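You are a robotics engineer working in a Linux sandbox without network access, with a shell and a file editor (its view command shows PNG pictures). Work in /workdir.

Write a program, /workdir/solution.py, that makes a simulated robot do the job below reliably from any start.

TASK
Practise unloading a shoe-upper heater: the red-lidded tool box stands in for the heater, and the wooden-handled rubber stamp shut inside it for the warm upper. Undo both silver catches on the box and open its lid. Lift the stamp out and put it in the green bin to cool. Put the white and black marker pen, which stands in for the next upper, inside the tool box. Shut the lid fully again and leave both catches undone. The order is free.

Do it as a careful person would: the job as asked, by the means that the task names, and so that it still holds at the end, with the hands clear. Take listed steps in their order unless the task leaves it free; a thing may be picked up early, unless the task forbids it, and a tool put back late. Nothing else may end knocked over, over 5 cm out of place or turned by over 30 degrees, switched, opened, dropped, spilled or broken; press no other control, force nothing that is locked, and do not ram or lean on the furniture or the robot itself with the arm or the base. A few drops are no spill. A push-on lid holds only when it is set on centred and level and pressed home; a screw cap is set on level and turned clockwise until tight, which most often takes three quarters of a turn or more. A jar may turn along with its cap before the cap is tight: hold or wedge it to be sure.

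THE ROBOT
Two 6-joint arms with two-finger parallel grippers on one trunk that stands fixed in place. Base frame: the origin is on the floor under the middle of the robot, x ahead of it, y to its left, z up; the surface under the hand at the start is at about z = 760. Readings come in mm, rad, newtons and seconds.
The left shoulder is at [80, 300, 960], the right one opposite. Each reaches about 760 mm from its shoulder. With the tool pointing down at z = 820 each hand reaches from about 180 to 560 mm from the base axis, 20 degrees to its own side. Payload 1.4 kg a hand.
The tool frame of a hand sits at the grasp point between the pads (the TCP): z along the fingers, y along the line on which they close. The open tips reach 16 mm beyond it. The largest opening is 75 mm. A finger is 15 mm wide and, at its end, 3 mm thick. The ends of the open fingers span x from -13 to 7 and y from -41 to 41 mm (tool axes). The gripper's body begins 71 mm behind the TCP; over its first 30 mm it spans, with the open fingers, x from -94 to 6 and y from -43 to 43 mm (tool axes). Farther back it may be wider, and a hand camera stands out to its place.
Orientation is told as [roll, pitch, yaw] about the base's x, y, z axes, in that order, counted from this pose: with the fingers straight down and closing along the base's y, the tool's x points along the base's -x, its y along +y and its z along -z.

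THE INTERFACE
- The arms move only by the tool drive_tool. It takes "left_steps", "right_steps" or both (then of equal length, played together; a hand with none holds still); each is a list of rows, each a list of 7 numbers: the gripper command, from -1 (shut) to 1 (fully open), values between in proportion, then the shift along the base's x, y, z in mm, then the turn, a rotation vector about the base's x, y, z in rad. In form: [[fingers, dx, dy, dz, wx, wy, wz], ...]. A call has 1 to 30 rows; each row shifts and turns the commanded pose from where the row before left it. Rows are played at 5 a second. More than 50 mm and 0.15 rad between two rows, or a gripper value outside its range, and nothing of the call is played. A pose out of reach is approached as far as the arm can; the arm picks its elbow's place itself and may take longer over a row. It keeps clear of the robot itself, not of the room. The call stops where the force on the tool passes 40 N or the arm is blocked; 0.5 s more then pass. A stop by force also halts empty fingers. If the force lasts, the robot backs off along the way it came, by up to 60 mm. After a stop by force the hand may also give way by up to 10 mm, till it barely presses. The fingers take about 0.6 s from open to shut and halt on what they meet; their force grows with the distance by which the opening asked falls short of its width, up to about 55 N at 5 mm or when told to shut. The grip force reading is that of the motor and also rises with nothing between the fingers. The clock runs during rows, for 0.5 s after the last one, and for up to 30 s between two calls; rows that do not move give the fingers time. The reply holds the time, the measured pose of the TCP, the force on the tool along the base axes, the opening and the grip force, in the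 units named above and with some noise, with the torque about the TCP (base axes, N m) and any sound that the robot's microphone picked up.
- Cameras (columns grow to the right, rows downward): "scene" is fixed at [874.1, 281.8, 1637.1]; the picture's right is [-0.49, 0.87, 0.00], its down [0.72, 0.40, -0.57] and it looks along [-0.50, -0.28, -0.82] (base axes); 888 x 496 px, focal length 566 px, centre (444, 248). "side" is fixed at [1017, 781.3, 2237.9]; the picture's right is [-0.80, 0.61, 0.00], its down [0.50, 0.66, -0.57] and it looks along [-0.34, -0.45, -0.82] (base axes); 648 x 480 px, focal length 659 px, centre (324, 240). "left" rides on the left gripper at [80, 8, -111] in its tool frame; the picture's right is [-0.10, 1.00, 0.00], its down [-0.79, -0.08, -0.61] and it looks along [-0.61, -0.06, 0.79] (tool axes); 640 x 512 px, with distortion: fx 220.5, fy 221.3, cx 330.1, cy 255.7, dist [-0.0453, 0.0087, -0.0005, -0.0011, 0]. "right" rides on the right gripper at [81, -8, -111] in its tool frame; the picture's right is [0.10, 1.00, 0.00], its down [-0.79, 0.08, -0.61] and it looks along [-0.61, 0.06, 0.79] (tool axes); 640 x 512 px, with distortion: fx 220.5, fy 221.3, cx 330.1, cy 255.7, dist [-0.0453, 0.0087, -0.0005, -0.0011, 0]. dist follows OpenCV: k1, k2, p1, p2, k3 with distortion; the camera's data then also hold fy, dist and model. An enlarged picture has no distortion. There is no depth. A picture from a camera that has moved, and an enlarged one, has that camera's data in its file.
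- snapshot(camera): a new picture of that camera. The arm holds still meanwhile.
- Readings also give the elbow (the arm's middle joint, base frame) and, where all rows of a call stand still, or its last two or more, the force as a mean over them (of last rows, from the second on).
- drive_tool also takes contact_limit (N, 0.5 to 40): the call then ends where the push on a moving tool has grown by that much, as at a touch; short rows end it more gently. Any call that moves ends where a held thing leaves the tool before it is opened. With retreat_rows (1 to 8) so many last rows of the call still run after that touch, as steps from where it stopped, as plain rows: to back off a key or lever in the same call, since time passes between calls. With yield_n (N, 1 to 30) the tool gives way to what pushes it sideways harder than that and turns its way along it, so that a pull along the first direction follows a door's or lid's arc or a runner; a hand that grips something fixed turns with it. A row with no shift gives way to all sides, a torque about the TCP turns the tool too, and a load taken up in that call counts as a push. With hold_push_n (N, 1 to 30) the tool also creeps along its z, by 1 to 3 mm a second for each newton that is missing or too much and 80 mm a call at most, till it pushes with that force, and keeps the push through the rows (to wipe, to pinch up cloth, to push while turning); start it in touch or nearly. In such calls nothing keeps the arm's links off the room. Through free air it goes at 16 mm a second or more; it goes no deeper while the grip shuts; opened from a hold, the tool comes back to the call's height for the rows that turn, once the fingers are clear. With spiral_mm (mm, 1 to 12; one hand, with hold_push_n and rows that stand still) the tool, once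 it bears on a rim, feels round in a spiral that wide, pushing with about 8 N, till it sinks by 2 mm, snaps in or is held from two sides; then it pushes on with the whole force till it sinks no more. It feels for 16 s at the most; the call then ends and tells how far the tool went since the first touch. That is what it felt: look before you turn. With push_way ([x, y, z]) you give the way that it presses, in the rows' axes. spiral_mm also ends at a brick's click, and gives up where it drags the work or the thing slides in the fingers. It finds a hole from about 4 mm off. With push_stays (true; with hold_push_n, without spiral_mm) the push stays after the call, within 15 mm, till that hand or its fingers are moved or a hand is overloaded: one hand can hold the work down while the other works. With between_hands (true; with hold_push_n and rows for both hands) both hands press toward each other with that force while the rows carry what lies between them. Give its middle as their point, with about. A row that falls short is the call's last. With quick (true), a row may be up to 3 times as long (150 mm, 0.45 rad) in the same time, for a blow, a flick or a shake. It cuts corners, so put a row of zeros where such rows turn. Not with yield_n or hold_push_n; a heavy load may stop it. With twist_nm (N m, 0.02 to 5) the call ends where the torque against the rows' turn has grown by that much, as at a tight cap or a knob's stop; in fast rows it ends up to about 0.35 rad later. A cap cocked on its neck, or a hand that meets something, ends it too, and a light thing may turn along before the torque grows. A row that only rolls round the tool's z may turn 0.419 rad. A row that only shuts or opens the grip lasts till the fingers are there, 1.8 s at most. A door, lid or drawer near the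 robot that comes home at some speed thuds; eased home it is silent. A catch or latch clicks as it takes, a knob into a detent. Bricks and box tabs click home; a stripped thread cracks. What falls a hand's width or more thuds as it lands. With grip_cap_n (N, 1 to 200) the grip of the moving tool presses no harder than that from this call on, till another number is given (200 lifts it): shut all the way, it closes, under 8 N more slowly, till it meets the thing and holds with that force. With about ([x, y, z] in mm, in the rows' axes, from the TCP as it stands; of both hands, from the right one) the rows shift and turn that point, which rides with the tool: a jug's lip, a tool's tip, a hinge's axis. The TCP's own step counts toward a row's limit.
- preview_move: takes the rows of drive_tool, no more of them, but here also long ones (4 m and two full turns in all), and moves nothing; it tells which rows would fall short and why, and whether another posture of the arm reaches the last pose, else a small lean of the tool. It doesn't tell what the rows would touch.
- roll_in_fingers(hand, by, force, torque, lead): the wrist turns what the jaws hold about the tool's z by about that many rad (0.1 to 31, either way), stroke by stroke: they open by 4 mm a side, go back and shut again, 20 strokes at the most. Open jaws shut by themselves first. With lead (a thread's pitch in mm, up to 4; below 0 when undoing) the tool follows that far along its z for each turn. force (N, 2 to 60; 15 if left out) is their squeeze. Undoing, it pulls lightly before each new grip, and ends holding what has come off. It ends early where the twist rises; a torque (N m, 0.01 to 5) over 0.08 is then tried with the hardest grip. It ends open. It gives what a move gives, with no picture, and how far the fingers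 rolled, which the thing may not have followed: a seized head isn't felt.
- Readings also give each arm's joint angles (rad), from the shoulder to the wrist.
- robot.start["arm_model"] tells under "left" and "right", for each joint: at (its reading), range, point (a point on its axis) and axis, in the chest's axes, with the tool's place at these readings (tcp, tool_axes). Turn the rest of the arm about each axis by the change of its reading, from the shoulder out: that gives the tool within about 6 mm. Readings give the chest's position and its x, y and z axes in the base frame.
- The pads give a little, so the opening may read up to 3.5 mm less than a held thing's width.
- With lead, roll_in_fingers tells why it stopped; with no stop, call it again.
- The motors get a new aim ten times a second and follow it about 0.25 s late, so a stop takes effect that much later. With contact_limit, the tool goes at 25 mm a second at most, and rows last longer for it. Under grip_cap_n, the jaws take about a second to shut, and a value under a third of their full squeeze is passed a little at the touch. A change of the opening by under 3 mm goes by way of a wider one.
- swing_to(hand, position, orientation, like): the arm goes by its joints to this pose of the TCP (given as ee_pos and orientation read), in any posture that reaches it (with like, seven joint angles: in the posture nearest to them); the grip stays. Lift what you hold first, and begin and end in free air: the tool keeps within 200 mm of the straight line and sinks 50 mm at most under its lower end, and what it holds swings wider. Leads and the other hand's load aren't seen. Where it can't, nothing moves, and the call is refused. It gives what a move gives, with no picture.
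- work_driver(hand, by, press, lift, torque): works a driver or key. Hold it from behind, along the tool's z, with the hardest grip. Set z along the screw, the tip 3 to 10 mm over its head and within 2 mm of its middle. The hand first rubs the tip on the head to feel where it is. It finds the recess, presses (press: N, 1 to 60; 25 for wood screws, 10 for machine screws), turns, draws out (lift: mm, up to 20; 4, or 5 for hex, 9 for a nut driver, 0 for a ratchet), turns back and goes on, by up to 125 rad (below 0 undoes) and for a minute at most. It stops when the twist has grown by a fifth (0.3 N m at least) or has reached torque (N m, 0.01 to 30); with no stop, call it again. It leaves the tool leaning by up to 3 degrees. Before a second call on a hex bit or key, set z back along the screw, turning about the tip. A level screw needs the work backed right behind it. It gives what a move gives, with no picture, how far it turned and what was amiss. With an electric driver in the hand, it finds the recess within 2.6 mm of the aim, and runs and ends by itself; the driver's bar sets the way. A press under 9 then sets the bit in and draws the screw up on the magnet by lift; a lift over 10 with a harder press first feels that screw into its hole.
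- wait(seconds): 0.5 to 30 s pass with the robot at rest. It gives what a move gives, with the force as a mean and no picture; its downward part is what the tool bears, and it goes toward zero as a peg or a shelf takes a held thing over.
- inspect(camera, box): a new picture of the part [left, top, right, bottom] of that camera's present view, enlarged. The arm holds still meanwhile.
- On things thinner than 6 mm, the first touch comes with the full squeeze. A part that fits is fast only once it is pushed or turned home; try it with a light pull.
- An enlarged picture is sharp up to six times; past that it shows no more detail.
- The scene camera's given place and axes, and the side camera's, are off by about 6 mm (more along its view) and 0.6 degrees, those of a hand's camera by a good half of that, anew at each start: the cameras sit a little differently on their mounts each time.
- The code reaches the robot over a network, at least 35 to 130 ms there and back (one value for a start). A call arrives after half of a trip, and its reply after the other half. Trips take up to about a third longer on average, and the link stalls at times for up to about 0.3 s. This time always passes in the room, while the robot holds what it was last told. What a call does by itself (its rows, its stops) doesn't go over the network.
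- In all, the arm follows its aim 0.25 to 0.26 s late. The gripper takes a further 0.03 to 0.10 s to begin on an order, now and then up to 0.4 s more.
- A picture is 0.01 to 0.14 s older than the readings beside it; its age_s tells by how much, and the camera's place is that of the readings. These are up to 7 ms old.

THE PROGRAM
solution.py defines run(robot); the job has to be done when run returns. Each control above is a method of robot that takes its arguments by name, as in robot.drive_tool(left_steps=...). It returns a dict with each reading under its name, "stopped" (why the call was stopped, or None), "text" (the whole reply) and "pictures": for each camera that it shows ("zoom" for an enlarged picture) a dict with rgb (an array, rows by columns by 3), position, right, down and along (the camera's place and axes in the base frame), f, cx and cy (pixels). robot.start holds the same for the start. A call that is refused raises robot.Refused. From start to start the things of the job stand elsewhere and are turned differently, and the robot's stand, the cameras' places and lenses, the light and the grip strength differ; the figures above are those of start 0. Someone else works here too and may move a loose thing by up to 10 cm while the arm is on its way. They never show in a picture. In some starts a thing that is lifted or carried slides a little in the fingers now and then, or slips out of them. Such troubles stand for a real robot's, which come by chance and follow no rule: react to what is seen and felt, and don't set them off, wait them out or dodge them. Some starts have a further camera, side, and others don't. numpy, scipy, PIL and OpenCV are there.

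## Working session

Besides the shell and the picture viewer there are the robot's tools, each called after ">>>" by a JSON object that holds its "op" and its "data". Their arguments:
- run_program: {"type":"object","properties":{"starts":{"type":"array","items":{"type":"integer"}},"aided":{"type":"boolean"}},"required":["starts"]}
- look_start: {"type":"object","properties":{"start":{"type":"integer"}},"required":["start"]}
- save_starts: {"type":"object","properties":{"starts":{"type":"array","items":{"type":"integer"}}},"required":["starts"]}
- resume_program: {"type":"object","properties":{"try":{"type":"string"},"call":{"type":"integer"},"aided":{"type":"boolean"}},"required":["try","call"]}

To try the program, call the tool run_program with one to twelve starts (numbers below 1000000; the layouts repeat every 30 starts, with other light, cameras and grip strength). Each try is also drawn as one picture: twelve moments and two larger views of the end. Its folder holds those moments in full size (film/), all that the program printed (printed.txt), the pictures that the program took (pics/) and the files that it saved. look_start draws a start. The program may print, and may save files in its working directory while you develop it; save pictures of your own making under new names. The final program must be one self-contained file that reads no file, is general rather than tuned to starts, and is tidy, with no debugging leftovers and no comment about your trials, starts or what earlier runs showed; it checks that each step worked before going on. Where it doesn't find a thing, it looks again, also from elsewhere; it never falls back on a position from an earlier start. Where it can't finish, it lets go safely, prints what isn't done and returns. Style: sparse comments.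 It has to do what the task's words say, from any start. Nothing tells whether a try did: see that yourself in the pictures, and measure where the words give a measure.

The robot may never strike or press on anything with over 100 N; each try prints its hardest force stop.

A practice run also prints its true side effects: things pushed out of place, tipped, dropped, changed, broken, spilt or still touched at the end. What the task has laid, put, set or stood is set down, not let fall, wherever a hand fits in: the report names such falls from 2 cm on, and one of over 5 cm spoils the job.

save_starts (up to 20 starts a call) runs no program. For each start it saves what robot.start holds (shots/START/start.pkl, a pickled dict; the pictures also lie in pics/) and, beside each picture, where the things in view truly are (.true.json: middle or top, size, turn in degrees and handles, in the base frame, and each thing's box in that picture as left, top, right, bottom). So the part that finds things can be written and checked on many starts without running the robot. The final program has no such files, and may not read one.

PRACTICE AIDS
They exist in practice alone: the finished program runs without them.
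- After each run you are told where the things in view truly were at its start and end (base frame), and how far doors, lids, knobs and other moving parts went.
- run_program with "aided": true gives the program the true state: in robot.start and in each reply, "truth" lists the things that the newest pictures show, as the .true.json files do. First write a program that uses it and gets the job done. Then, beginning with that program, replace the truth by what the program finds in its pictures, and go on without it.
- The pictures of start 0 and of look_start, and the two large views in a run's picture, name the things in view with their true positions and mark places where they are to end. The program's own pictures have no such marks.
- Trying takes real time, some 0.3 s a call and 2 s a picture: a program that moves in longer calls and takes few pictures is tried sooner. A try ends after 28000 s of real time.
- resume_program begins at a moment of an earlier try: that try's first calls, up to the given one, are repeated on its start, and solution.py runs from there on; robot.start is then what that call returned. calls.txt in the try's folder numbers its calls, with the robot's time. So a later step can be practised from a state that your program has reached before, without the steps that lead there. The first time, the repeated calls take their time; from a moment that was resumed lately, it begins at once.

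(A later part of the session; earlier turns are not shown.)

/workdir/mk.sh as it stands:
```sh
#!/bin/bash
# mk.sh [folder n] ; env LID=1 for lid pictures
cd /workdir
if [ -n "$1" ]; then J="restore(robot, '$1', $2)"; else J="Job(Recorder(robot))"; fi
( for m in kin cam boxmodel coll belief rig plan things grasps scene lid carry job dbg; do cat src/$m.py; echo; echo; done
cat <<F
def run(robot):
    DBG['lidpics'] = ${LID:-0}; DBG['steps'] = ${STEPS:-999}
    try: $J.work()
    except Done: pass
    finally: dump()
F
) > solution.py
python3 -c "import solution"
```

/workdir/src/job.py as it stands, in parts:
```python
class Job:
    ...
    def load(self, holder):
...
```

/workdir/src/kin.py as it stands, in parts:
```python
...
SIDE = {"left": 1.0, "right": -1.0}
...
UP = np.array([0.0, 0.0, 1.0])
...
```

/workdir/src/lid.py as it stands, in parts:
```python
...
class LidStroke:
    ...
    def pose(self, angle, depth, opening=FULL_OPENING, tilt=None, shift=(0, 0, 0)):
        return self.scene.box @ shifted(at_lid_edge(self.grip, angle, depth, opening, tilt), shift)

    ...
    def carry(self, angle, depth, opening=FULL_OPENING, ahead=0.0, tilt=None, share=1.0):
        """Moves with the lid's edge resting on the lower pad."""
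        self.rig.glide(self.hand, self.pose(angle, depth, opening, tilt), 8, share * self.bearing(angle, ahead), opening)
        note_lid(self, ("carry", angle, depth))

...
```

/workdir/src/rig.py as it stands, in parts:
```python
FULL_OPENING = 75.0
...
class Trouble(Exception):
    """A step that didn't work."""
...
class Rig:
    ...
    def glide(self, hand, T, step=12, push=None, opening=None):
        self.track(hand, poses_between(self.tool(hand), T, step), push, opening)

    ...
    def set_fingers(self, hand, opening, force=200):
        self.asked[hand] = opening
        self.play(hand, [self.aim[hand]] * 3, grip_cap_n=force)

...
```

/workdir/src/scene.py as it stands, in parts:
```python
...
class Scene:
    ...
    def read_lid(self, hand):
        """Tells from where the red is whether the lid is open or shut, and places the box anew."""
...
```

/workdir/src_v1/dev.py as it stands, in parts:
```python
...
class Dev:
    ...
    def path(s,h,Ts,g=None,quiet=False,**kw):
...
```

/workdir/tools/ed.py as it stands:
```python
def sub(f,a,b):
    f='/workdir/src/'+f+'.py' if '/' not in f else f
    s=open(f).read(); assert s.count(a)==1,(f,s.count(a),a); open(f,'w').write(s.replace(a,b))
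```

>>> {"op": "run_program", "data": {"starts": [6,7,9,10,11,12,13,14], "aided": true}}

```text
start 6: the program ran to its end; ended at 343 s after 222 calls; force stops 0; side effects: none; picture: runs/032_start6/film.png
truly, at the start (base frame, mm): left tool box catch middle [539.0, 256.0, 880.0], turned to 0.1 degrees (shut 0.0, open 80.0); right tool box catch middle [381.0, 97.0, 880.0], turned to 0.1 degrees (shut 0.0, open 80.0); tool box lid middle [539.0, 97.0, 927.0], turned to -0.0 degrees (shut 0.0, open 105.0); counting bin middle [312.0, -93.0, 795.0], turned -149.0 degrees; marker pen middle [292.0, -224.0, 769.0], turned -54.0 degrees; tool box middle [539.0, 97.0, 821.0], turned -135.0 degrees; ink pad middle [403.0, -332.0, 768.0], turned -135.0 degrees; battery fan speed dial middle [547.0, -433.0, 807.0], turned to 0.0 degrees (shut 0.0, open 120.0); battery fan middle [541.0, -503.0, 959.0], turned 175.0 degrees; battery fan vanes middle [544.0, -462.0, 1025.0], turned to 0.0 degrees (shut 0.0, open 180.0); paper packing slip middle [125.0, -175.0, 760.0], its own corners [[137.0, -85.0, 761.0], [36.0, -193.0, 760.0], [113.0, -265.0, 760.0], [214.0, -156.0, 761.0]], 100% lying open; reject bin middle [697.0, -378.0, 805.0], turned -135.0 degrees; rusty small nut middle [693.0, -403.0, 769.0], turned -90.0 degrees; small washer middle [743.0, -238.0, 765.0], turned -106.0 degrees; small washer middle [753.0, -267.0, 765.0], turned -113.0 degrees; small washer middle [772.0, -256.0, 766.0], turned -105.0 degrees
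truly, at the end (base frame, mm): left tool box catch middle [530.0, 267.0, 854.0], turned to 80.0 degrees (shut 0.0, open 80.0); right tool box catch middle [371.0, 110.0, 854.0], turned to 80.0 degrees (shut 0.0, open 80.0); tool box lid middle [539.0, 99.0, 927.0], turned to -0.0 degrees (shut 0.0, open 105.0); rubber stamp middle [307.0, -90.0, 803.0], turned -113.0 degrees; counting bin middle [312.0, -93.0, 795.0], turned -149.0 degrees; tool box middle [538.0, 100.0, 821.0], turned -135.0 degrees; battery fan vanes middle [544.0, -462.0, 1025.0], turned to 0.0 degrees (shut 0.0, open 180.0); ink pad middle [403.0, -332.0, 768.0], turned -135.0 degrees; battery fan middle [541.0, -503.0, 959.0], turned 175.0 degrees; battery fan speed dial middle [547.0, -433.0, 807.0], turned to 0.0 degrees (shut 0.0, open 120.0); paper packing slip middle [125.0, -175.0, 760.0], its own corners [[137.0, -85.0, 761.0], [36.0, -193.0, 760.0], [113.0, -265.0, 760.0], [214.0, -156.0, 761.0]], 100% lying open
truly, parts that move: left tool box catch turns from 0 (shut) to 80 (open) degrees: 0.1 at the start, 0 to 80 on the way, 80 at the end; right tool box catch turns from 0 (shut) to 80 (open) degrees: 0.1 at the start, 0 to 80 on the way, 80 at the end; tool box lid turns from 0 (shut) to 105 (open) degrees: -0 at the start, -0 to 105 on the way, -0 at the end; battery fan speed dial turns from 0 (shut) to 120 (open) degrees: 0 at the start, 0 to 0 on the way, 0 at the end; battery fan vanes turns from 0 (shut) to 180 (open) degrees: 0 at the start, 0 to 0 on the way, 0 at the end
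While moving the stamp from the tool box to the green bin: the lid didn't open.

start 7: the program ran to its end; ended at 303 s after 205 calls; force stops 0; side effects: none; picture: runs/032_start7/film.png
truly, at the start (base frame, mm): left tool box catch middle [610.0, 185.0, 880.0], turned to 0.1 degrees (shut 0.0, open 80.0); right tool box catch middle [451.0, 27.0, 880.0], turned to 0.1 degrees (shut 0.0, open 80.0); tool box lid middle [610.0, 26.0, 927.0], turned to -0.0 degrees (shut 0.0, open 105.0); counting bin middle [359.0, -151.0, 795.0], turned 138.0 degrees; marker pen middle [581.0, -238.0, 769.0], turned 36.0 degrees; tool box middle [610.0, 27.0, 821.0], turned -135.0 degrees; ink pad middle [474.0, -403.0, 768.0], turned -135.0 degrees; paper packing slip middle [196.0, -245.0, 760.0], its own corners [[208.0, -155.0, 761.0], [107.0, -264.0, 760.0], [184.0, -335.0, 760.0], [285.0, -227.0, 761.0]], 100% lying open; battery fan speed dial middle [617.0, -504.0, 807.0], turned to 0.0 degrees (shut 0.0, open 120.0); battery fan middle [611.0, -574.0, 959.0], turned 175.0 degrees; battery fan vanes middle [615.0, -533.0, 1025.0], turned to 0.0 degrees (shut 0.0, open 180.0); reject bin middle [767.0, -449.0, 805.0], turned -135.0 degrees; rusty small nut middle [764.0, -474.0, 769.0], turned -90.0 degrees; rusty lock nut middle [781.0, -435.0, 770.0], turned -115.0 degrees; small washer middle [814.0, -309.0, 765.0], turned -106.0 degrees; small washer middle [826.0, -289.0, 766.0], turned -81.0 degrees
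truly, at the end (base frame, mm): left tool box catch middle [596.0, 197.0, 854.0], turned to 80.0 degrees (shut 0.0, open 80.0); right tool box catch middle [438.0, 38.0, 854.0], turned to 80.0 degrees (shut 0.0, open 80.0); tool box lid middle [606.0, 29.0, 927.0], turned to -0.0 degrees (shut 0.0, open 105.0); rubber stamp middle [357.0, -150.0, 803.0], turned -132.0 degrees; counting bin middle [359.0, -151.0, 795.0], turned 139.0 degrees; tool box middle [605.0, 29.0, 821.0], turned -135.0 degrees; battery fan vanes middle [615.0, -533.0, 1025.0], turned to 0.0 degrees (shut 0.0, open 180.0); ink pad middle [474.0, -403.0, 768.0], turned -135.0 degrees; paper packing slip middle [196.0, -245.0, 760.0], its own corners [[208.0, -155.0, 761.0], [107.0, -264.0, 760.0], [184.0, -335.0, 760.0], [285.0, -227.0, 761.0]], 100% lying open; battery fan middle [611.0, -574.0, 959.0], turned 175.0 degrees; battery fan speed dial middle [617.0, -504.0, 807.0], turned to 0.0 degrees (shut 0.0, open 120.0)
truly, parts that move: left tool box catch turns from 0 (shut) to 80 (open) degrees: 0.1 at the start, 0.1 to 80 on the way, 80 at the end; right tool box catch turns from 0 (shut) to 80 (open) degrees: 0.1 at the start, 0 to 80 on the way, 80 at the end; tool box lid turns from 0 (shut) to 105 (open) degrees: -0 at the start, -0 to 105 on the way, -0 at the end; battery fan speed dial turns from 0 (shut) to 120 (open) degrees: 0 at the start, 0 to 0 on the way, 0 at the end; battery fan vanes turns from 0 (shut) to 180 (open) degrees: 0 at the start, 0 to 0 on the way, 0 at the end
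While putting the marker pen in the tool box: the marker pen is no longer where it was.

start 9: the program ran to its end; ended at 286 s after 190 calls; force stops 0; side effects: none; picture: runs/032_start9/film.png
truly, at the start (base frame, mm): left tool box catch middle [574.0, 220.0, 880.0], turned to 0.1 degrees (shut 0.0, open 80.0); right tool box catch middle [416.0, 62.0, 880.0], turned to 0.1 degrees (shut 0.0, open 80.0); tool box lid middle [575.0, 62.0, 927.0], turned to -0.0 degrees (shut 0.0, open 105.0); rubber stamp middle [541.0, 25.0, 803.0], turned -135.0 degrees; counting bin middle [306.0, -118.0, 795.0], turned -68.0 degrees; marker pen middle [404.0, -231.0, 769.0], turned -129.0 degrees; tool box middle [575.0, 62.0, 821.0], turned -135.0 degrees; ink pad middle [438.0, -368.0, 768.0], turned -135.0 degrees; battery fan speed dial middle [582.0, -469.0, 807.0], turned to 0.0 degrees (shut 0.0, open 120.0); paper packing slip middle [161.0, -210.0, 760.0], its own corners [[173.0, -120.0, 761.0], [72.0, -228.0, 760.0], [148.0, -300.0, 760.0], [249.0, -192.0, 761.0]], 100% lying open; battery fan middle [576.0, -539.0, 959.0], turned 175.0 degrees; battery fan vanes middle [579.0, -497.0, 1025.0], turned to 0.0 degrees (shut 0.0, open 180.0); reject bin middle [732.0, -414.0, 805.0], turned -135.0 degrees; rusty small nut middle [728.0, -438.0, 769.0], turned -90.0 degrees; small washer middle [788.0, -302.0, 765.0], turned -113.0 degrees; small washer middle [807.0, -292.0, 766.0], turned -105.0 degrees
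truly, at the end (base frame, mm): left tool box catch middle [562.0, 232.0, 854.0], turned to 80.0 degrees (shut 0.0, open 80.0); right tool box catch middle [403.0, 75.0, 854.0], turned to 80.0 degrees (shut 0.0, open 80.0); tool box lid middle [571.0, 64.0, 927.0], turned to -0.0 degrees (shut 0.0, open 105.0); rubber stamp middle [309.0, -119.0, 803.0], turned -126.0 degrees; counting bin middle [306.0, -118.0, 795.0], turned -68.0 degrees; tool box middle [571.0, 65.0, 821.0], turned -135.0 degrees; battery fan vanes middle [579.0, -497.0, 1025.0], turned to 0.0 degrees (shut 0.0, open 180.0); ink pad middle [438.0, -368.0, 768.0], turned -135.0 degrees; battery fan middle [576.0, -539.0, 959.0], turned 175.0 degrees; paper packing slip middle [161.0, -210.0, 760.0], its own corners [[173.0, -120.0, 761.0], [72.0, -228.0, 760.0], [148.0, -300.0, 760.0], [249.0, -192.0, 761.0]], 100% lying open; battery fan speed dial middle [582.0, -469.0, 807.0], turned to 0.0 degrees (shut 0.0, open 120.0)
truly, parts that move: left tool box catch turns from 0 (shut) to 80 (open) degrees: 0.1 at the start, 0 to 80 on the way, 80 at the end; right tool box catch turns from 0 (shut) to 80 (open) degrees: 0.1 at the start, 0 to 80 on the way, 80 at the end; tool box lid turns from 0 (shut) to 105 (open) degrees: -0 at the start, -0 to 105 on the way, -0 at the end; battery fan speed dial turns from 0 (shut) to 120 (open) degrees: 0 at the start, 0 to 0 on the way, 0 at the end; battery fan vanes turns from 0 (shut) to 180 (open) degrees: 0 at the start, 0 to 0 on the way, 0 at the end

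start 10: the program ran to its end; ended at 363 s after 214 calls; force stops 0; side effects: none; picture: runs/032_start10/film.png
truly, at the start (base frame, mm): left tool box catch middle [574.0, 291.0, 880.0], turned to 0.1 degrees (shut 0.0, open 80.0); right tool box catch middle [416.0, 133.0, 880.0], turned to 0.1 degrees (shut 0.0, open 80.0); tool box lid middle [575.0, 132.0, 927.0], turned to -0.0 degrees (shut 0.0, open 105.0); rubber stamp middle [541.0, 95.0, 803.0], turned -135.0 degrees; counting bin middle [351.0, -58.0, 795.0], turned -118.0 degrees; marker pen middle [604.0, -117.0, 769.0], turned -142.0 degrees; tool box middle [575.0, 133.0, 821.0], turned -135.0 degrees; ink pad middle [438.0, -297.0, 768.0], turned -135.0 degrees; battery fan speed dial middle [582.0, -398.0, 807.0], turned to 0.0 degrees (shut 0.0, open 120.0); battery fan middle [576.0, -468.0, 959.0], turned 175.0 degrees; battery fan vanes middle [579.0, -427.0, 1025.0], turned to 0.0 degrees (shut 0.0, open 180.0); paper packing slip middle [161.0, -139.0, 760.0], its own corners [[173.0, -49.0, 761.0], [72.0, -158.0, 760.0], [148.0, -229.0, 760.0], [249.0, -121.0, 761.0]], 100% lying open; reject bin middle [732.0, -343.0, 805.0], turned -135.0 degrees; rusty small nut middle [728.0, -368.0, 769.0], turned -90.0 degrees; small washer middle [788.0, -232.0, 765.0], turned -113.0 degrees; small washer middle [807.0, -221.0, 766.0], turned -105.0 degrees
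truly, at the end (base frame, mm): left tool box catch middle [561.0, 304.0, 854.0], turned to 80.0 degrees (shut 0.0, open 80.0); right tool box catch middle [402.0, 146.0, 854.0], turned to 80.0 degrees (shut 0.0, open 80.0); tool box lid middle [570.0, 136.0, 927.0], turned to -0.0 degrees (shut 0.0, open 105.0); rubber stamp middle [350.0, -57.0, 803.0], turned -161.0 degrees; counting bin middle [351.0, -58.0, 795.0], turned -118.0 degrees; tool box middle [570.0, 136.0, 821.0], turned -135.0 degrees; battery fan vanes middle [579.0, -427.0, 1025.0], turned to 0.0 degrees (shut 0.0, open 180.0); ink pad middle [438.0, -297.0, 768.0], turned -135.0 degrees; battery fan middle [576.0, -468.0, 959.0], turned 175.0 degrees; battery fan speed dial middle [582.0, -398.0, 807.0], turned to 0.0 degrees (shut 0.0, open 120.0); paper packing slip middle [161.0, -139.0, 760.0], its own corners [[173.0, -49.0, 761.0], [72.0, -158.0, 760.0], [148.0, -229.0, 760.0], [249.0, -121.0, 761.0]], 100% lying open
truly, parts that move: left tool box catch turns from 0 (shut) to 80 (open) degrees: 0.1 at the start, -0 to 80 on the way, 80 at the end; right tool box catch turns from 0 (shut) to 80 (open) degrees: 0.1 at the start, -0 to 80 on the way, 80 at the end; tool box lid turns from 0 (shut) to 105 (open) degrees: -0 at the start, -0 to 105 on the way, -0 at the end; battery fan speed dial turns from 0 (shut) to 120 (open) degrees: 0 at the start, 0 to 0 on the way, 0 at the end; battery fan vanes turns from 0 (shut) to 180 (open) degrees: 0 at the start, 0 to 0 on the way, 0 at the end

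start 11: the program ran to its end; ended at 316 s after 207 calls; force stops 0; side effects: none; picture: runs/032_start11/film.png
truly, at the start (base frame, mm): left tool box catch middle [539.0, 185.0, 880.0], turned to 0.1 degrees (shut 0.0, open 80.0); right tool box catch middle [381.0, 27.0, 880.0], turned to 0.1 degrees (shut 0.0, open 80.0); tool box lid middle [539.0, 26.0, 927.0], turned to -0.0 degrees (shut 0.0, open 105.0); counting bin middle [253.0, -141.0, 795.0], turned -140.0 degrees; marker pen middle [455.0, -269.0, 769.0], turned 176.0 degrees; tool box middle [539.0, 27.0, 821.0], turned -135.0 degrees; ink pad middle [403.0, -403.0, 768.0], turned -135.0 degrees; battery fan speed dial middle [547.0, -504.0, 807.0], turned to 0.0 degrees (shut 0.0, open 120.0); paper packing slip middle [125.0, -245.0, 760.0], its own corners [[137.0, -155.0, 761.0], [36.0, -264.0, 760.0], [113.0, -335.0, 760.0], [214.0, -227.0, 761.0]], 100% lying open; battery fan middle [541.0, -574.0, 959.0], turned 175.0 degrees; battery fan vanes middle [544.0, -533.0, 1025.0], turned to 0.0 degrees (shut 0.0, open 180.0); reject bin middle [697.0, -449.0, 805.0], turned -135.0 degrees; rusty small nut middle [693.0, -474.0, 769.0], turned -90.0 degrees; small washer middle [753.0, -338.0, 765.0], turned -113.0 degrees; small washer middle [772.0, -327.0, 766.0], turned -105.0 degrees; small washer middle [774.0, -306.0, 765.0], turned -88.0 degrees
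truly, at the end (base frame, mm): left tool box catch middle [521.0, 201.0, 854.0], turned to 80.0 degrees (shut 0.0, open 80.0); right tool box catch middle [365.0, 41.0, 854.0], turned to 80.0 degrees (shut 0.0, open 80.0); tool box lid middle [533.0, 33.0, 927.0], turned to -0.0 degrees (shut 0.0, open 105.0); rubber stamp middle [253.0, -141.0, 803.0], turned 148.0 degrees; counting bin middle [253.0, -141.0, 795.0], turned -140.0 degrees; tool box middle [532.0, 33.0, 821.0], turned -134.0 degrees; battery fan vanes middle [544.0, -533.0, 1025.0], turned to 0.0 degrees (shut 0.0, open 180.0); ink pad middle [403.0, -403.0, 768.0], turned -135.0 degrees; battery fan middle [541.0, -574.0, 959.0], turned 175.0 degrees; battery fan speed dial middle [547.0, -504.0, 807.0], turned to 0.0 degrees (shut 0.0, open 120.0); paper packing slip middle [125.0, -245.0, 760.0], its own corners [[137.0, -155.0, 761.0], [36.0, -264.0, 760.0], [113.0, -335.0, 760.0], [214.0, -227.0, 761.0]], 100% lying open
truly, parts that move: left tool box catch turns from 0 (shut) to 80 (open) degrees: 0.1 at the start, 0 to 80 on the way, 80 at the end; right tool box catch turns from 0 (shut) to 80 (open) degrees: 0.1 at the start, -0 to 80 on the way, 80 at the end; tool box lid turns from 0 (shut) to 105 (open) degrees: -0 at the start, -0 to 105 on the way, -0 at the end; battery fan speed dial turns from 0 (shut) to 120 (open) degrees: 0 at the start, 0 to 0 on the way, 0 at the end; battery fan vanes turns from 0 (shut) to 180 (open) degrees: 0 at the start, 0 to 0 on the way, 0 at the end

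start 12: the program ran to its end; ended at 279 s after 181 calls; force stops 0; side effects: none; picture: runs/032_start12/film.png
truly, at the start (base frame, mm): left tool box catch middle [539.0, 256.0, 880.0], turned to 0.1 degrees (shut 0.0, open 80.0); right tool box catch middle [381.0, 97.0, 880.0], turned to 0.1 degrees (shut 0.0, open 80.0); tool box lid middle [539.0, 97.0, 927.0], turned to -0.0 degrees (shut 0.0, open 105.0); rubber stamp middle [506.0, 60.0, 803.0], turned -135.0 degrees; counting bin middle [313.0, -152.0, 795.0], turned -147.0 degrees; marker pen middle [484.0, -162.0, 769.0], turned -130.0 degrees; tool box middle [539.0, 97.0, 821.0], turned -135.0 degrees; ink pad middle [403.0, -332.0, 768.0], turned -135.0 degrees; battery fan speed dial middle [547.0, -433.0, 807.0], turned to 0.0 degrees (shut 0.0, open 120.0); battery fan middle [541.0, -503.0, 959.0], turned 175.0 degrees; battery fan vanes middle [544.0, -462.0, 1025.0], turned to 0.0 degrees (shut 0.0, open 180.0); paper packing slip middle [125.0, -175.0, 760.0], its own corners [[137.0, -85.0, 761.0], [36.0, -193.0, 760.0], [113.0, -265.0, 760.0], [214.0, -156.0, 761.0]], 100% lying open; reject bin middle [697.0, -378.0, 805.0], turned -135.0 degrees; rusty small nut middle [693.0, -403.0, 769.0], turned -90.0 degrees; rusty lock nut middle [711.0, -364.0, 770.0], turned -115.0 degrees; small washer middle [743.0, -238.0, 765.0], turned -106.0 degrees
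truly, at the end (base frame, mm): left tool box catch middle [520.0, 272.0, 854.0], turned to 80.0 degrees (shut 0.0, open 80.0); right tool box catch middle [363.0, 112.0, 854.0], turned to 80.0 degrees (shut 0.0, open 80.0); tool box lid middle [531.0, 104.0, 927.0], turned to -0.0 degrees (shut 0.0, open 105.0); rubber stamp middle [306.0, -145.0, 803.0], turned -164.0 degrees; counting bin middle [313.0, -152.0, 795.0], turned -147.0 degrees; tool box middle [531.0, 105.0, 821.0], turned -134.0 degrees; battery fan vanes middle [544.0, -462.0, 1025.0], turned to 0.0 degrees (shut 0.0, open 180.0); ink pad middle [403.0, -332.0, 768.0], turned -135.0 degrees; battery fan middle [541.0, -503.0, 959.0], turned 175.0 degrees; battery fan speed dial middle [547.0, -433.0, 807.0], turned to 0.0 degrees (shut 0.0, open 120.0); paper packing slip middle [125.0, -175.0, 760.0], its own corners [[137.0, -85.0, 761.0], [36.0, -193.0, 760.0], [113.0, -265.0, 760.0], [214.0, -156.0, 761.0]], 100% lying open
truly, parts that move: left tool box catch turns from 0 (shut) to 80 (open) degrees: 0.1 at the start, 0 to 80 on the way, 80 at the end; right tool box catch turns from 0 (shut) to 80 (open) degrees: 0.1 at the start, -0 to 80 on the way, 80 at the end; tool box lid turns from 0 (shut) to 105 (open) degrees: -0 at the start, -0 to 105 on the way, -0 at the end; battery fan speed dial turns from 0 (shut) to 120 (open) degrees: 0 at the start, 0 to 0 on the way, 0 at the end; battery fan vanes turns from 0 (shut) to 180 (open) degrees: 0 at the start, 0 to 0 on the way, 0 at the end

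start 13: the program ran to its end; ended at 364 s after 208 calls; force stops 0; side effects: none; picture: runs/032_start13/film.png
truly, at the start (base frame, mm): left tool box catch middle [504.0, 220.0, 880.0], turned to 0.1 degrees (shut 0.0, open 80.0); right tool box catch middle [345.0, 62.0, 880.0], turned to 0.1 degrees (shut 0.0, open 80.0); tool box lid middle [504.0, 62.0, 927.0], turned to -0.0 degrees (shut 0.0, open 105.0); counting bin middle [291.0, -165.0, 795.0], turned -57.0 degrees; marker pen middle [506.0, -213.0, 769.0], turned 51.0 degrees; tool box middle [504.0, 62.0, 821.0], turned -135.0 degrees; ink pad middle [368.0, -368.0, 768.0], turned -135.0 degrees; battery fan speed dial middle [511.0, -469.0, 807.0], turned to 0.0 degrees (shut 0.0, open 120.0); battery fan middle [505.0, -539.0, 959.0], turned 175.0 degrees; battery fan vanes middle [509.0, -497.0, 1025.0], turned to 0.0 degrees (shut 0.0, open 180.0); reject bin middle [661.0, -414.0, 805.0], turned -135.0 degrees; rusty small nut middle [658.0, -438.0, 769.0], turned -90.0 degrees; paper packing slip middle [90.0, -210.0, 760.0], its own corners [[102.0, -120.0, 761.0], [1.0, -228.0, 760.0], [78.0, -300.0, 760.0], [179.0, -192.0, 761.0]], 100% lying open; small washer bin middle [774.0, -301.0, 805.0], turned -135.0 degrees; washer middle [830.0, 256.0, 772.0], turned -34.0 degrees; washer middle [831.0, 264.0, 771.0], turned 71.0 degrees
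truly, at the end (base frame, mm): left tool box catch middle [483.0, 239.0, 854.0], turned to 80.0 degrees (shut 0.0, open 80.0); right tool box catch middle [326.0, 80.0, 854.0], turned to 80.0 degrees (shut 0.0, open 80.0); tool box lid middle [494.0, 72.0, 927.0], turned to -0.0 degrees (shut 0.0, open 105.0); rubber stamp middle [286.0, -164.0, 803.0], turned -26.0 degrees; counting bin middle [291.0, -165.0, 795.0], turned -57.0 degrees; tool box middle [494.0, 72.0, 821.0], turned -134.0 degrees; battery fan vanes middle [509.0, -497.0, 1025.0], turned to 0.0 degrees (shut 0.0, open 180.0); ink pad middle [368.0, -368.0, 768.0], turned -135.0 degrees; battery fan middle [505.0, -539.0, 959.0], turned 175.0 degrees; battery fan speed dial middle [511.0, -469.0, 807.0], turned to 0.0 degrees (shut 0.0, open 120.0); paper packing slip middle [90.0, -210.0, 760.0], its own corners [[102.0, -120.0, 761.0], [1.0, -228.0, 760.0], [78.0, -300.0, 760.0], [179.0, -192.0, 761.0]], 100% lying open; reject bin middle [661.0, -414.0, 805.0], turned -135.0 degrees
truly, parts that move: left tool box catch turns from 0 (shut) to 80 (open) degrees: 0.1 at the start, 0 to 80 on the way, 80 at the end; right tool box catch turns from 0 (shut) to 80 (open) degrees: 0.1 at the start, 0 to 80 on the way, 80 at the end; tool box lid turns from 0 (shut) to 105 (open) degrees: -0 at the start, -0 to 105 on the way, -0 at the end; battery fan speed dial turns from 0 (shut) to 120 (open) degrees: 0 at the start, 0 to 0 on the way, 0 at the end; battery fan vanes turns from 0 (shut) to 180 (open) degrees: 0 at the start, 0 to 0 on the way, 0 at the end

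start 14: the program ran to its end; ended at 327 s after 212 calls; force stops 0; side effects: none; picture: runs/032_start14/film.png
truly, at the start (base frame, mm): left tool box catch middle [610.0, 185.0, 880.0], turned to 0.1 degrees (shut 0.0, open 80.0); right tool box catch middle [451.0, 27.0, 880.0], turned to 0.1 degrees (shut 0.0, open 80.0); tool box lid middle [610.0, 26.0, 927.0], turned to -0.0 degrees (shut 0.0, open 105.0); counting bin middle [397.0, -240.0, 795.0], turned -129.0 degrees; marker pen middle [609.0, -271.0, 769.0], turned 34.0 degrees; tool box middle [610.0, 27.0, 821.0], turned -135.0 degrees; ink pad middle [474.0, -403.0, 768.0], turned -135.0 degrees; paper packing slip middle [196.0, -245.0, 760.0], its own corners [[208.0, -155.0, 761.0], [107.0, -264.0, 760.0], [184.0, -335.0, 760.0], [285.0, -227.0, 761.0]], 100% lying open; battery fan speed dial middle [617.0, -504.0, 807.0], turned to 0.0 degrees (shut 0.0, open 120.0); battery fan middle [611.0, -574.0, 959.0], turned 175.0 degrees; battery fan vanes middle [615.0, -533.0, 1025.0], turned to 0.0 degrees (shut 0.0, open 180.0); reject bin middle [767.0, -449.0, 805.0], turned -135.0 degrees; rusty small nut middle [764.0, -474.0, 769.0], turned -90.0 degrees; small washer middle [823.0, -338.0, 765.0], turned -113.0 degrees
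truly, at the end (base frame, mm): left tool box catch middle [595.0, 197.0, 854.0], turned to 80.0 degrees (shut 0.0, open 80.0); right tool box catch middle [437.0, 39.0, 854.0], turned to 80.0 degrees (shut 0.0, open 80.0); tool box lid middle [605.0, 29.0, 927.0], turned to -0.0 degrees (shut 0.0, open 105.0); rubber stamp middle [393.0, -241.0, 803.0], turned -50.0 degrees; counting bin middle [397.0, -240.0, 795.0], turned -129.0 degrees; tool box middle [605.0, 29.0, 821.0], turned -135.0 degrees; battery fan vanes middle [615.0, -533.0, 1025.0], turned to 0.0 degrees (shut 0.0, open 180.0); ink pad middle [474.0, -403.0, 768.0], turned -135.0 degrees; paper packing slip middle [196.0, -245.0, 760.0], its own corners [[208.0, -155.0, 761.0], [107.0, -264.0, 760.0], [184.0, -335.0, 760.0], [285.0, -227.0, 761.0]], 100% lying open; battery fan middle [611.0, -574.0, 959.0], turned 175.0 degrees; battery fan speed dial middle [617.0, -504.0, 807.0], turned to 0.0 degrees (shut 0.0, open 120.0)
truly, parts that move: left tool box catch turns from 0 (shut) to 80 (open) degrees: 0.1 at the start, 0 to 80 on the way, 80 at the end; right tool box catch turns from 0 (shut) to 80 (open) degrees: 0.1 at the start, 0 to 80 on the way, 80 at the end; tool box lid turns from 0 (shut) to 105 (open) degrees: -0 at the start, -0 to 105 on the way, -0 at the end; battery fan speed dial turns from 0 (shut) to 120 (open) degrees: 0 at the start, 0 to 0 on the way, 0 at the end; battery fan vanes turns from 0 (shut) to 180 (open) degrees: 0 at the start, 0 to 0 on the way, 0 at the end
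While putting the marker pen in the tool box: the grip missed the marker pen.
```

```bash
cd /workdir && ./sm 32; ./nn 32.6 | grep -n -B25 -A12 "TROUBLE"
```

```text
-- 032_start10
24 gripped 16.7 [-1.2 1.4 -1.3];33 set down [-0.2 -1.1 -1.2] [3.4 0.3 7.3];78 stroke left [0 -90 0 0 72];120 gripped 29.7 [-2.1 -0.4 -4];134 set down [-1.4 0.4 -1.6] [-0.8 -2.4 8.4];152 gripped 16.7 [0 -2.1 -2.2];161 taken 15.8 16.7 [-0.5 2.2 2.6] [-1.8 -4.5 0.1];174 set down [0.2 0.9 1.5] [3.1 2.6 10.9];180 stroke left [0 90 0 10 80];
-- 032_start11
51 stroke left [0 90 0 0 80];98 gripped 30.0 [0.4 -0.4 -1.7];109 set down [-1.3 -1.3 -2.9] [-2.7 -0.4 2.2];128 gripped 16.6 [-1.1 -0.2 -2.7];142 taken 15.9 16.6 [-1.3 -0.1 -6.4] [0.2 -2.6 0];159 set down [0.6 -0 -0.6] [4.9 -4.5 13.8];165 again marker pen False;168 seek marker pen None;172 stroke left [0 90 0 10 80];198 heard thud;
-- 032_start12
47 stroke left [0 90 0 0 72];87 gripped 29.4 [-0.9 0.4 -3.4];101 set down [1.2 -0.4 1.2] [3.4 -3.5 9.4];120 gripped 15.5 [-0.6 -1.9 -1.2];128 taken 15.7 15.5 [0.5 2.2 1.5] [-0.8 -3.2 -0.6];141 set down [0.9 0.2 -0.1] [3.2 -1.3 10.7];147 stroke left [0 90 0 10 72];172 heard thud;
-- 032_start13
23 gripped 15.8 [-2.1 0.5 -4.6];32 set down [0.2 -0.3 -2.6] [1.6 -0.4 4.4];71 stroke left [0 90 0 0 72];115 gripped 29.9 [-0.5 -0.3 1.3];124 set down [-2 -0.5 -0.6] [1.6 1.7 7.3];143 gripped 15.8 [-0.3 -1.6 -2.2];154 taken 17.1 15.8 [-1.5 0.4 5.2] [-2.4 -0.9 -6.9];168 set down [1 0.1 1.3] [4 -3.8 13.1];174 stroke left [0 90 0 0 72];199 heard thud;
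-- 032_start14
49 stroke left [0 -90 0 0 88];93 gripped 29.3 [1.8 1.3 -0.7];105 set down [0.5 0.1 -3.7] [1.6 1.3 4.8];118 again marker pen False;121 gripped 0.0 [-2.1 0.2 -1.9];123 TROUBLE the grip missed the marker pen;138 gripped 15.8 [-1.4 0.7 -1.4];151 taken 17.0 15.8 [1.1 2.1 0.2] [-1.2 -0.5 -10.7];168 set down [-1.1 1.6 -1.2] [4.7 -1.3 15];174 stroke right [155 90 30 20 72];
-- 032_start6
46 stroke left [0 90 0 0 72];61 heard thud;72 TROUBLE the lid didn't open;76 stroke left [0 90 0 0 72];121 gripped 29.5 [0.2 -0.2 -2.3];132 set down [-0.5 2.2 -0.3] [1.2 -1.5 11];151 gripped 19.2 [-0.2 -0.4 -2.2];161 taken 16.1 19.2 [-0.1 1.1 0.8] [-0.3 -3.2 -6];178 set down [-1.8 0.1 1.4] [2.1 -3 14.3];184 stroke left [0 90 0 0 80];213 heard thud;
-- 032_start7
50 stroke left [0 -90 0 0 88];91 gripped 29.7 [1 1.3 0.5];104 set down [-2.8 -2 -3.9] [2.5 1.4 5.9];113 again marker pen False;113 TROUBLE the marker pen is no longer where it was;129 gripped 15.7 [-1.6 -0.4 -1.5];146 taken 16.1 15.6 [-1.8 1.2 -8.6] [0 -0.8 -5.8];161 set down [-0.6 1.9 -1.9] [5.2 -3.9 15.9];167 stroke right [155 90 30 20 72];
-- 032_start9
47 stroke left [0 -90 0 0 80];92 gripped 29.5 [0.7 -1.5 1.1];102 set down [0.1 -2 3.8] [1.9 -5.1 16.3];122 gripped 19.1 [-3.7 0.7 -1.4];132 taken 16.1 19.1 [1.7 0.4 2.4] [-3.7 -1.8 -8.4];149 set down [1.3 2 2] [7.1 1.2 15.6];155 stroke left [0 -90 0 0 88];181 heard thud;
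5-12 survey marker pen [402.2 45.1 9] up 1.0 err [-2.7 3.8 0] yaw -1
6-12 == checkpoint
7-12 == checkpoint
8-14 catch 112.0 2.94 box [543.2 94.6] -135.2 true [541 96] -135.0 [0.1, 0.1, -0.0]
9-22 snap 8 [121.2 -168.8 97]
10-28 catch 112.0 0.82 box [543.4 94] -135.1 true [541 95] -135.0 [0.1, 80.0, -0.0]
11-31 catch -112.0 3.11 box [543.6 94.1] -135.2 true [541 95] -135.0 [0.1, 80.0, -0.0]
12-39 snap 6.5 [-105.9 -154.2 106.5]
13-45 catch -112.0 0.86 box [544.1 93.8] -135.3 true [541 95] -135.0 [80.0, 80.0, -0.0]
14-46 stroke left [0 90 0 0 72]
15-55 @ ('lift', 4) tip [-1.1 -101 140.4] depth 0 a 4.5 lag [-7.1 -22] 74.8 
16-56 @ ('lift', 10) tip [0.2 -99.5 160.3] depth 0 a 10.0 lag [-2 -11.7] 74.8 
17-57 @ ('lift', 20) tip [1.9 -91.8 189.9] depth 0 a 18.4 lag [-2.9 -12.4] 74.8 
18-58 @ ('carry', 32, 14) tip [-0.5 -60 243.7] depth 4 a 35.1 lag [-6.7 -8.4] 74.8 
19-59 @ ('carry', 44, (20)) tip [-0.6 -26.7 283] depth 2 a 49.7 lag [-6.2 3.6] 57.6 
20-60 @ ('carry', 54, (20)) tip [-1.8 0.6 307.5] depth 0 a 60.1 lag [-4.6 1.2] 40.0 
21-61 heard thud
22-61 @ ('carry', 62, (20)) tip [-0.5 24.4 320.3] depth 0 a 67.4 lag [-4.3 -0.1] 23.5 
23-62 @ pinch tip [-1.2 23.3 333.4] depth 0 a 68.4 lag [-3.1 1.4] 0.0 
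24-63 @ ('swing', 72, (26.0)) tip [-0.9 64.5 328.9] depth 0 a 78.6 lag [-4.4 5.4] 0.0 
25-64 @ ('swing', 80, (26.0)) tip [-1.7 93 330.1] depth 31 a 77.8 lag [-4 2.4] 0.0 
26-65 @ ('swing', 90.5, (27.05)) tip [-2.8 131.4 333] depth 12 a 93.7 lag [-3.6 5.5] 0.0 
27-66 @ ('swing', 101, (28.0)) tip [-3.4 168.2 327.4] depth 13 a 103.5 lag [-3.5 6] 0.0 
28-72 read_lid [0.93, 0.02]
29-72 place_box [3, 3, 0.012] box [549.5 89.8] -135.8 true [547.4 91.3] -136.0 [80.0, 80.0, -0.0]
30:72 TROUBLE the lid didn't open
31-72 == checkpoint
32-74 catch 112.0 0.89 box [549.5 89.5] -135.7 true [547.4 91.3] -136.0 [80.0, 80.0, -0.0]
33-76 catch -112.0 0.83 box [549.6 89.6] -135.7 true [547.4 91.3] -136.0 [80.0, 80.0, -0.0]
34-76 stroke left [0 90 0 0 72]
35-86 @ ('lift', 4) tip [0 -101.7 139.1] depth 0 a 4.2 lag [-7.6 -23.5] 75.2 
36-87 @ ('lift', 10) tip [-1.3 -98.3 161.5] depth 0 a 10.4 lag [-0.9 -10.6] 75.2 
37-88 @ ('lift', 20) tip [1.1 -91.2 192] depth 0 a 19.0 lag [-1.9 -10.3] 75.2 
38-89 @ ('carry', 32, 14) tip [0 -57.8 234] depth 13 a 31.8 lag [-3.6 -18] 75.2 
39-90 @ ('carry', 44, (20)) tip [-0.1 -25.7 270.3] depth 17 a 44.4 lag [-4.4 -9.1] 57.9 
40-91 @ ('carry', 54, (20)) tip [0.5 1.7 294.1] depth 18 a 54.0 lag [-3 -11.7] 40.1 
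41-92 @ ('carry', 62, (20)) tip [0.6 26.5 308.8] depth 23 a 60.6 lag [-2.3 -10.7] 24.6 
42-93 @ pinch tip [-0.1 26.9 310.4] depth 19 a 61.9 lag [-0.8 -15.6] 11.3 
```

```bash
cd /workdir && for d in runs/027_* runs/032_*; do echo -n "${d##*/}: "; grep -E "@ \('(lift', 20|carry', (32|44|54|62))|@ pinch" $d/notes.txt | head -6 | sed -E 's/.*depth ([0-9]+) a ([0-9.]+) lag \[ *([-0-9.]+) +([-0-9.]+) *\].*/\1@\2(\3,\4)/' | tr '\n' ' '; echo; done; cat notes.txt | head; cat src/boxmodel.py | head -70
```

```text
027_start2: 0@18.8(-4.6,-14.) 13@31.6(-3.5,-17.4) 17@44.2(-4.6,-9.2) 16@54.5(-3.,-10.) 20@61.0(-3.5,-9.7) 21@61.1(-1.4,-13.1) 
027_start3: 1@17.3(-2.,-27.) 15@31.3(-1.2,-27.3) 19@44.1(-1.7,-15.7) 23@53.3(0.3,-17.7) 28@60.8(-0.,-13.5) 27@61.5(2.,-16.9) 
027_start4: 1@17.8(-2.2,-25.9) 15@31.3(-0.,-27.8) 19@44.1(-1.6,-15.5) 22@53.2(-0.2,-18.2) 30@59.7(0.1,-15.1) 26@61.1(1.5,-18.3) 
027_start5: 2@18.9(-1.,-24.5) 15@30.9(-3.,-31.8) 17@44.5(-3.7,-16.2) 22@52.7(-2.1,-20.6) 29@60.0(-1.1,-16.) 28@60.5(0.1,-20.2) 
027_start7: 0@18.5(-3.5,-25.) 15@31.0(-1.7,-30.4) 17@44.5(-3.2,-15.8) 19@53.9(-0.7,-18.) 22@61.1(-1.,-14.) 15@63.4(0.5,-17.7) 
027_start8: 1@18.4(-4.,-25.7) 14@31.5(-1.9,-27.8) 18@44.3(-3.,-15.7) 19@53.9(-1.1,-17.) 25@60.3(-0.8,-14.9) 22@61.4(0.4,-18.) 
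032_start10: 2@18.4(-1.7,-19.4) 14@31.3(-3.3,-26.4) 19@44.4(-1.9,-15.8) 23@53.5(0.,-16.5) 27@61.1(-0.9,-13.1) 26@61.6(0.9,-17.7) 
032_start11: 1@17.6(-0.8,-17.8) 16@31.2(-0.8,-21.8) 19@44.4(-1.6,-10.9) 20@54.0(-1.4,-12.8) 24@61.3(-0.1,-10.7) 16@64.0(1.6,-12.9) 
032_start12: 1@18.3(-1.,-12.6) 14@31.4(-2.8,-18.8) 19@43.9(-2.6,-13.7) 21@53.6(-1.9,-12.3) 26@60.8(-1.2,-10.2) 12@65.5(1.2,-11.7) 
032_start13: 0@17.9(-1.8,-14.6) 15@31.4(-1.7,-18.1) 19@44.2(-2.4,-9.6) 23@53.2(-1.2,-12.3) 25@61.5(-1.6,-9.7) 16@64.9(1.2,-10.7) 
032_start14: 0@18.1(-3.1,-23.8) 16@30.5(-2.3,-32.4) 17@44.5(-3.1,-16.1) 19@54.1(-0.6,-17.7) 27@59.7(-0.7,-16.4) 25@60.5(0.9,-19.9) 
032_start6: 0@18.4(-2.9,-12.4) 4@35.1(-6.7,-8.4) 2@49.7(-6.2,3.6) 0@60.1(-4.6,1.2) 0@67.4(-4.3,-0.1) 0@68.4(-3.1,1.4) 
032_start7: 1@18.0(-3.3,-28.1) 15@30.7(-1.9,-31.4) 18@44.3(-2.5,-15.9) 21@53.0(-1.5,-19.2) 23@61.6(-0.5,-13.8) 23@61.8(1.2,-18.2) 
032_start9: 1@18.5(-2.5,-22.1) 14@31.4(-3.9,-28.8) 20@43.6(-3.7,-17.6) 22@53.3(-2.9,-18.6) 32@59.0(-1.9,-16.8) 30@59.7(-1.,-21.8) 
# The tool box's frame: on the bench under its middle, x to its right, y to its hinge.
TABLE_Z = 760.0
BOX_HALF = np.array([200.0, 104.0])
RIM_Z, LID_TOP = 123.3, 180.0
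HINGE = np.array([0.0, 106.0, 124.0])
LID_OPEN = np.radians(105)
CATCH_X = (-112.0, 112.0)
CATCH_PIVOT = np.array([0.0, -106.0, 99.0])
LID_EDGE, BODY_EDGE, PAD_EDGE, HAND_EDGE = range(4)
EDGE_WEIGHT = np.array([1.0, 0.4, 1.0, 1.0])


def hinged(pivot, angle):
    R = turn([angle, 0, 0])
    return pose(R, pivot - R @ pivot)


def lid_pose(angle):
    return hinged(HINGE, -angle)


def rounded_outline(half, radius, counts, z):
    arcs = []
    for k, corner in enumerate([(1, 1), (-1, 1), (-1, -1), (1, -1)]):
        a = (k + np.linspace(0, 1, 6)) * np.pi / 2
        arcs.append(np.c_[np.cos(a), np.sin(a)] * radius + (np.asarray(half) - radius) * corner)
    ring = np.vstack([np.vstack([arcs[k], np.linspace(arcs[k][-1], arcs[(k + 1) % 4][0], counts[k % 2])[1:-1]])
                      for k in range(4)])
    return np.c_[ring, np.full(len(ring), z)]


def shell(profile):
    return np.array([rounded_outline(BOX_HALF - inset, max(15.4 - inset, 2), (40, 20), z) for inset, z in profile])


LID_SHELL = shell([(2.3 * t, RIM_Z + t * (LID_TOP - 14 - RIM_Z)) for t in np.arange(6) / 6]
                  + [(16.3 - 14 * np.cos(a), LID_TOP - 14 + 14 * np.sin(a)) for a in np.linspace(0, np.pi / 2, 6)])
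BODY_SHELL = shell([(8.1 * (1 - t), RIM_Z * t - 1) for t in np.linspace(0, 1, 13)])
LID_PADS = [rounded_outline([41.1, 65.5], 8, (7, 11), 178.9) + [x, 0, 0] for x in (-139.8, 139.8)]


def outline_of(mesh, eye, underside):
    """Segments along which the visible side of a shell ends."""
    ahead = np.roll(mesh, -1, 1)
    normal = np.cross(ahead[:-1] - mesh[:-1], mesh[1:] - mesh[:-1])
    seen = (normal * (eye - mesh[:-1])).sum(-1) > 0
    n = mesh.shape[1]
    capped = np.vstack([np.full(n, underside and eye[2] < mesh[0, 0, 2]), seen, np.full(n, eye[2] > mesh[-1, 0, 2])])
    i, j = np.nonzero(capped[1:] != capped[:-1])
    flip = capped[i + 1, j][:, None]
    a, b = np.where(flip, mesh[i, j], ahead[i, j]), np.where(flip, ahead[i, j], mesh[i, j])
    i, j = np.nonzero(seen != np.roll(seen, 1, 1))
    flip = seen[i, j][:, None]
    return (np.vstack([a, np.where(flip, mesh[i + 1, j], mesh[i, j])]),
            np.vstack([b, np.where(flip, mesh[i, j], mesh[i + 1, j])]))


def crosses(eye, points, low, high, beyond=1.0):
    """Whether the lines of sight to points pass through an upright block."""
    way = points - eye
    way = np.where(np.abs(way) < 1e-6, 1e-6, way)
    t0, t1 = (np.asarray(low) - eye) / way, (np.asarray(high) - eye) / way
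    enter, leave = np.minimum(t0, t1).max(-1), np.maximum(t0, t1).min(-1)
    return (enter < leave) & (leave > 0) & (enter < beyond)


def box_edges(eye, angle):
    """The box's edges that show from eye, as segments with the inside on their left."""
    L = lid_pose(angle)
    lid_eye = apply(inverse(L), eye)
```

```bash
cd /workdir && cp -r src src_v2 && cat > /tmp/e.py <<'E'
import sys; sys.path.insert(0,'/workdir/tools')
from ed import sub
sub('lid','''            rig.glide(hand, stroke.pose(0, 0, shift=[0, -45, 3.6 * angle - 14]), 15)
            scene.read_lid(hand)
            raise Trouble("the lid doesn't come up with the finger")
    stroke.carry(32, 14, ahead=0.5)
''','''            stroke.leave(stroke.pose(0, 0, shift=[0, -45, 3.6 * angle - 14]))
            raise Trouble("the lid doesn't come up with the finger")
    stroke.carry(32, 14, ahead=0.5)
    depth = stroke.depth()
    if depth < 9:
        for angle in (20, 10, 4, 1):
            stroke.carry(angle, depth, ahead=np.tan(np.radians(angle)) + 0.2)
        rig.glide(hand, stroke.pose(0, depth - 4, shift=-9 * UP), 2)
        stroke.leave(stroke.pose(0, -50))
        raise Trouble("the finger doesn't get past the lid's lip")
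''')
sub('lid','''    rig.set_fingers(hand, 50)
    rig.glide(hand, stroke.pose(widest, -50, 35), 20)
    rig.set_fingers(hand, FULL_OPENING)
    scene.read_lid(hand)
''','''    rig.set_fingers(hand, 50)
    stroke.leave(stroke.pose(widest, -50, 35))
''')
sub('lid','''    rig.glide(hand, stroke.pose(0, -50), 12)
    scene.read_lid(hand)
''','''    stroke.leave(stroke.pose(0, -50))
''')
sub('lid','''    def depth(self):''','''    def leave(self, T):
        """Withdraws the hand and looks how the lid stands."""
        self.rig.glide(self.hand, T, 14)
        if self.rig.asked[self.hand] < FULL_OPENING:
            self.rig.set_fingers(self.hand, FULL_OPENING)
        self.scene.read_lid(self.hand)

    def depth(self):''')
E
python3 /tmp/e.py; ls runs/032_start6/*.ckpt; STEPS=2 ./mk.sh 032_start6 12
cat > tools/fitst.py <<'E'
from prod import *
import collections
for d in sorted(glob.glob('/workdir/runs/027_*')+glob.glob('/workdir/runs/03[2-9]_*')):
    L=pickle.load(open(d+'/log.pkl','rb'))
    print(d[-12:], len(L['views']), [(v['n'],v['camera']) for v in L['views'] if not v['fitted'] and v['camera'] in SIDE])
E
cd tools && python3 fitst.py
```

```text
runs/032_start6/0.ckpt
runs/032_start6/103.ckpt
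runs/032_start6/106.ckpt
runs/032_start6/12.ckpt
runs/032_start6/122.ckpt
runs/032_start6/138.ckpt
runs/032_start6/152.ckpt
runs/032_start6/164.ckpt
runs/032_start6/184.ckpt
runs/032_start6/221.ckpt
runs/032_start6/72.ckpt
s/027_start2 84 [(8, 'left'), (26, 'right'), (29, 'right'), (42, 'right'), (84, 'left'), (106, 'left'), (106, 'left'), (108, 'left'), (111, 'left'), (115, 'left'), (133, 'left'), (137, 'left'), (147, 'left'), (151, 'right'), (155, 'right'), (165, 'right'), (176, 'right'), (183, 'right'), (193, 'right'), (211, 'left'), (214, 'left'), (225, 'left'), (246, 'left'), (256, 'left'), (256, 'left'), (256, 'left')]
s/027_start3 59 [(75, 'left'), (84, 'left'), (96, 'left'), (104, 'left'), (121, 'right'), (123, 'left'), (136, 'left'), (165, 'left'), (175, 'left')]
s/027_start4 59 [(73, 'left'), (83, 'right'), (110, 'right'), (114, 'right'), (122, 'right'), (137, 'left'), (152, 'left'), (174, 'left'), (184, 'left')]
s/027_start5 64 [(0, 'right'), (77, 'left'), (83, 'right'), (87, 'right'), (98, 'right'), (101, 'right'), (111, 'right'), (114, 'right'), (117, 'right'), (121, 'right'), (131, 'right'), (148, 'left'), (160, 'right'), (178, 'right'), (188, 'right'), (188, 'right'), (188, 'right')]
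s/027_start7 67 [(17, 'left'), (71, 'left'), (80, 'left'), (94, 'left'), (97, 'left'), (114, 'right'), (117, 'right'), (123, 'right'), (129, 'right'), (135, 'right'), (141, 'right'), (163, 'left'), (173, 'left')]
s/027_start8 59 [(36, 'left'), (78, 'left'), (83, 'left'), (87, 'left'), (96, 'left'), (99, 'left'), (112, 'left'), (116, 'right'), (120, 'right'), (130, 'right'), (132, 'left'), (141, 'left'), (144, 'left'), (157, 'left'), (178, 'left'), (188, 'left')]
/032_start10 69 [(15, 'right'), (30, 'right'), (108, 'left'), (113, 'left'), (117, 'left'), (123, 'left'), (126, 'left'), (139, 'left'), (143, 'right'), (147, 'right'), (158, 'left'), (167, 'left'), (170, 'left'), (179, 'left'), (200, 'left'), (209, 'left')]
/032_start11 63 [(17, 'left'), (53, 'left'), (55, 'left'), (76, 'left'), (82, 'right'), (86, 'right'), (131, 'right'), (134, 'left'), (148, 'left'), (164, 'left'), (193, 'left'), (202, 'left'), (202, 'left')]
/032_start12 59 [(73, 'left'), (75, 'left'), (78, 'left'), (82, 'left'), (91, 'left'), (94, 'left'), (106, 'left'), (114, 'right'), (123, 'right'), (125, 'left'), (134, 'left'), (137, 'left'), (146, 'left'), (167, 'left'), (176, 'left')]
/032_start13 69 [(3, 'right'), (15, 'right'), (19, 'right'), (29, 'right'), (97, 'left'), (103, 'right'), (107, 'right'), (118, 'right'), (121, 'right'), (129, 'right'), (132, 'right'), (136, 'right'), (146, 'right'), (151, 'left'), (160, 'left'), (163, 'left'), (173, 'left'), (194, 'left'), (203, 'left')]
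/032_start14 65 [(74, 'left'), (80, 'right'), (84, 'right'), (96, 'right'), (99, 'right'), (110, 'right'), (113, 'right'), (117, 'right'), (125, 'right'), (128, 'right'), (132, 'right'), (160, 'left'), (173, 'left'), (195, 'right'), (206, 'right')]
s/032_start6 69 [(17, 'left'), (50, 'left'), (72, 'left'), (103, 'left'), (108, 'left'), (112, 'left'), (127, 'left'), (141, 'right'), (145, 'right'), (167, 'left'), (170, 'left'), (183, 'left'), (208, 'left'), (217, 'left')]
s/032_start7 63 [(17, 'left'), (75, 'left'), (81, 'right'), (85, 'right'), (94, 'right'), (109, 'right'), (112, 'right'), (118, 'right'), (122, 'right'), (155, 'left'), (166, 'left'), (188, 'right'), (199, 'right')]
s/032_start9 59 [(75, 'left'), (80, 'left'), (84, 'left'), (96, 'left'), (99, 'left'), (107, 'left'), (111, 'right'), (115, 'right'), (125, 'right'), (129, 'left'), (138, 'left'), (141, 'left'), (154, 'left'), (185, 'left')]
```

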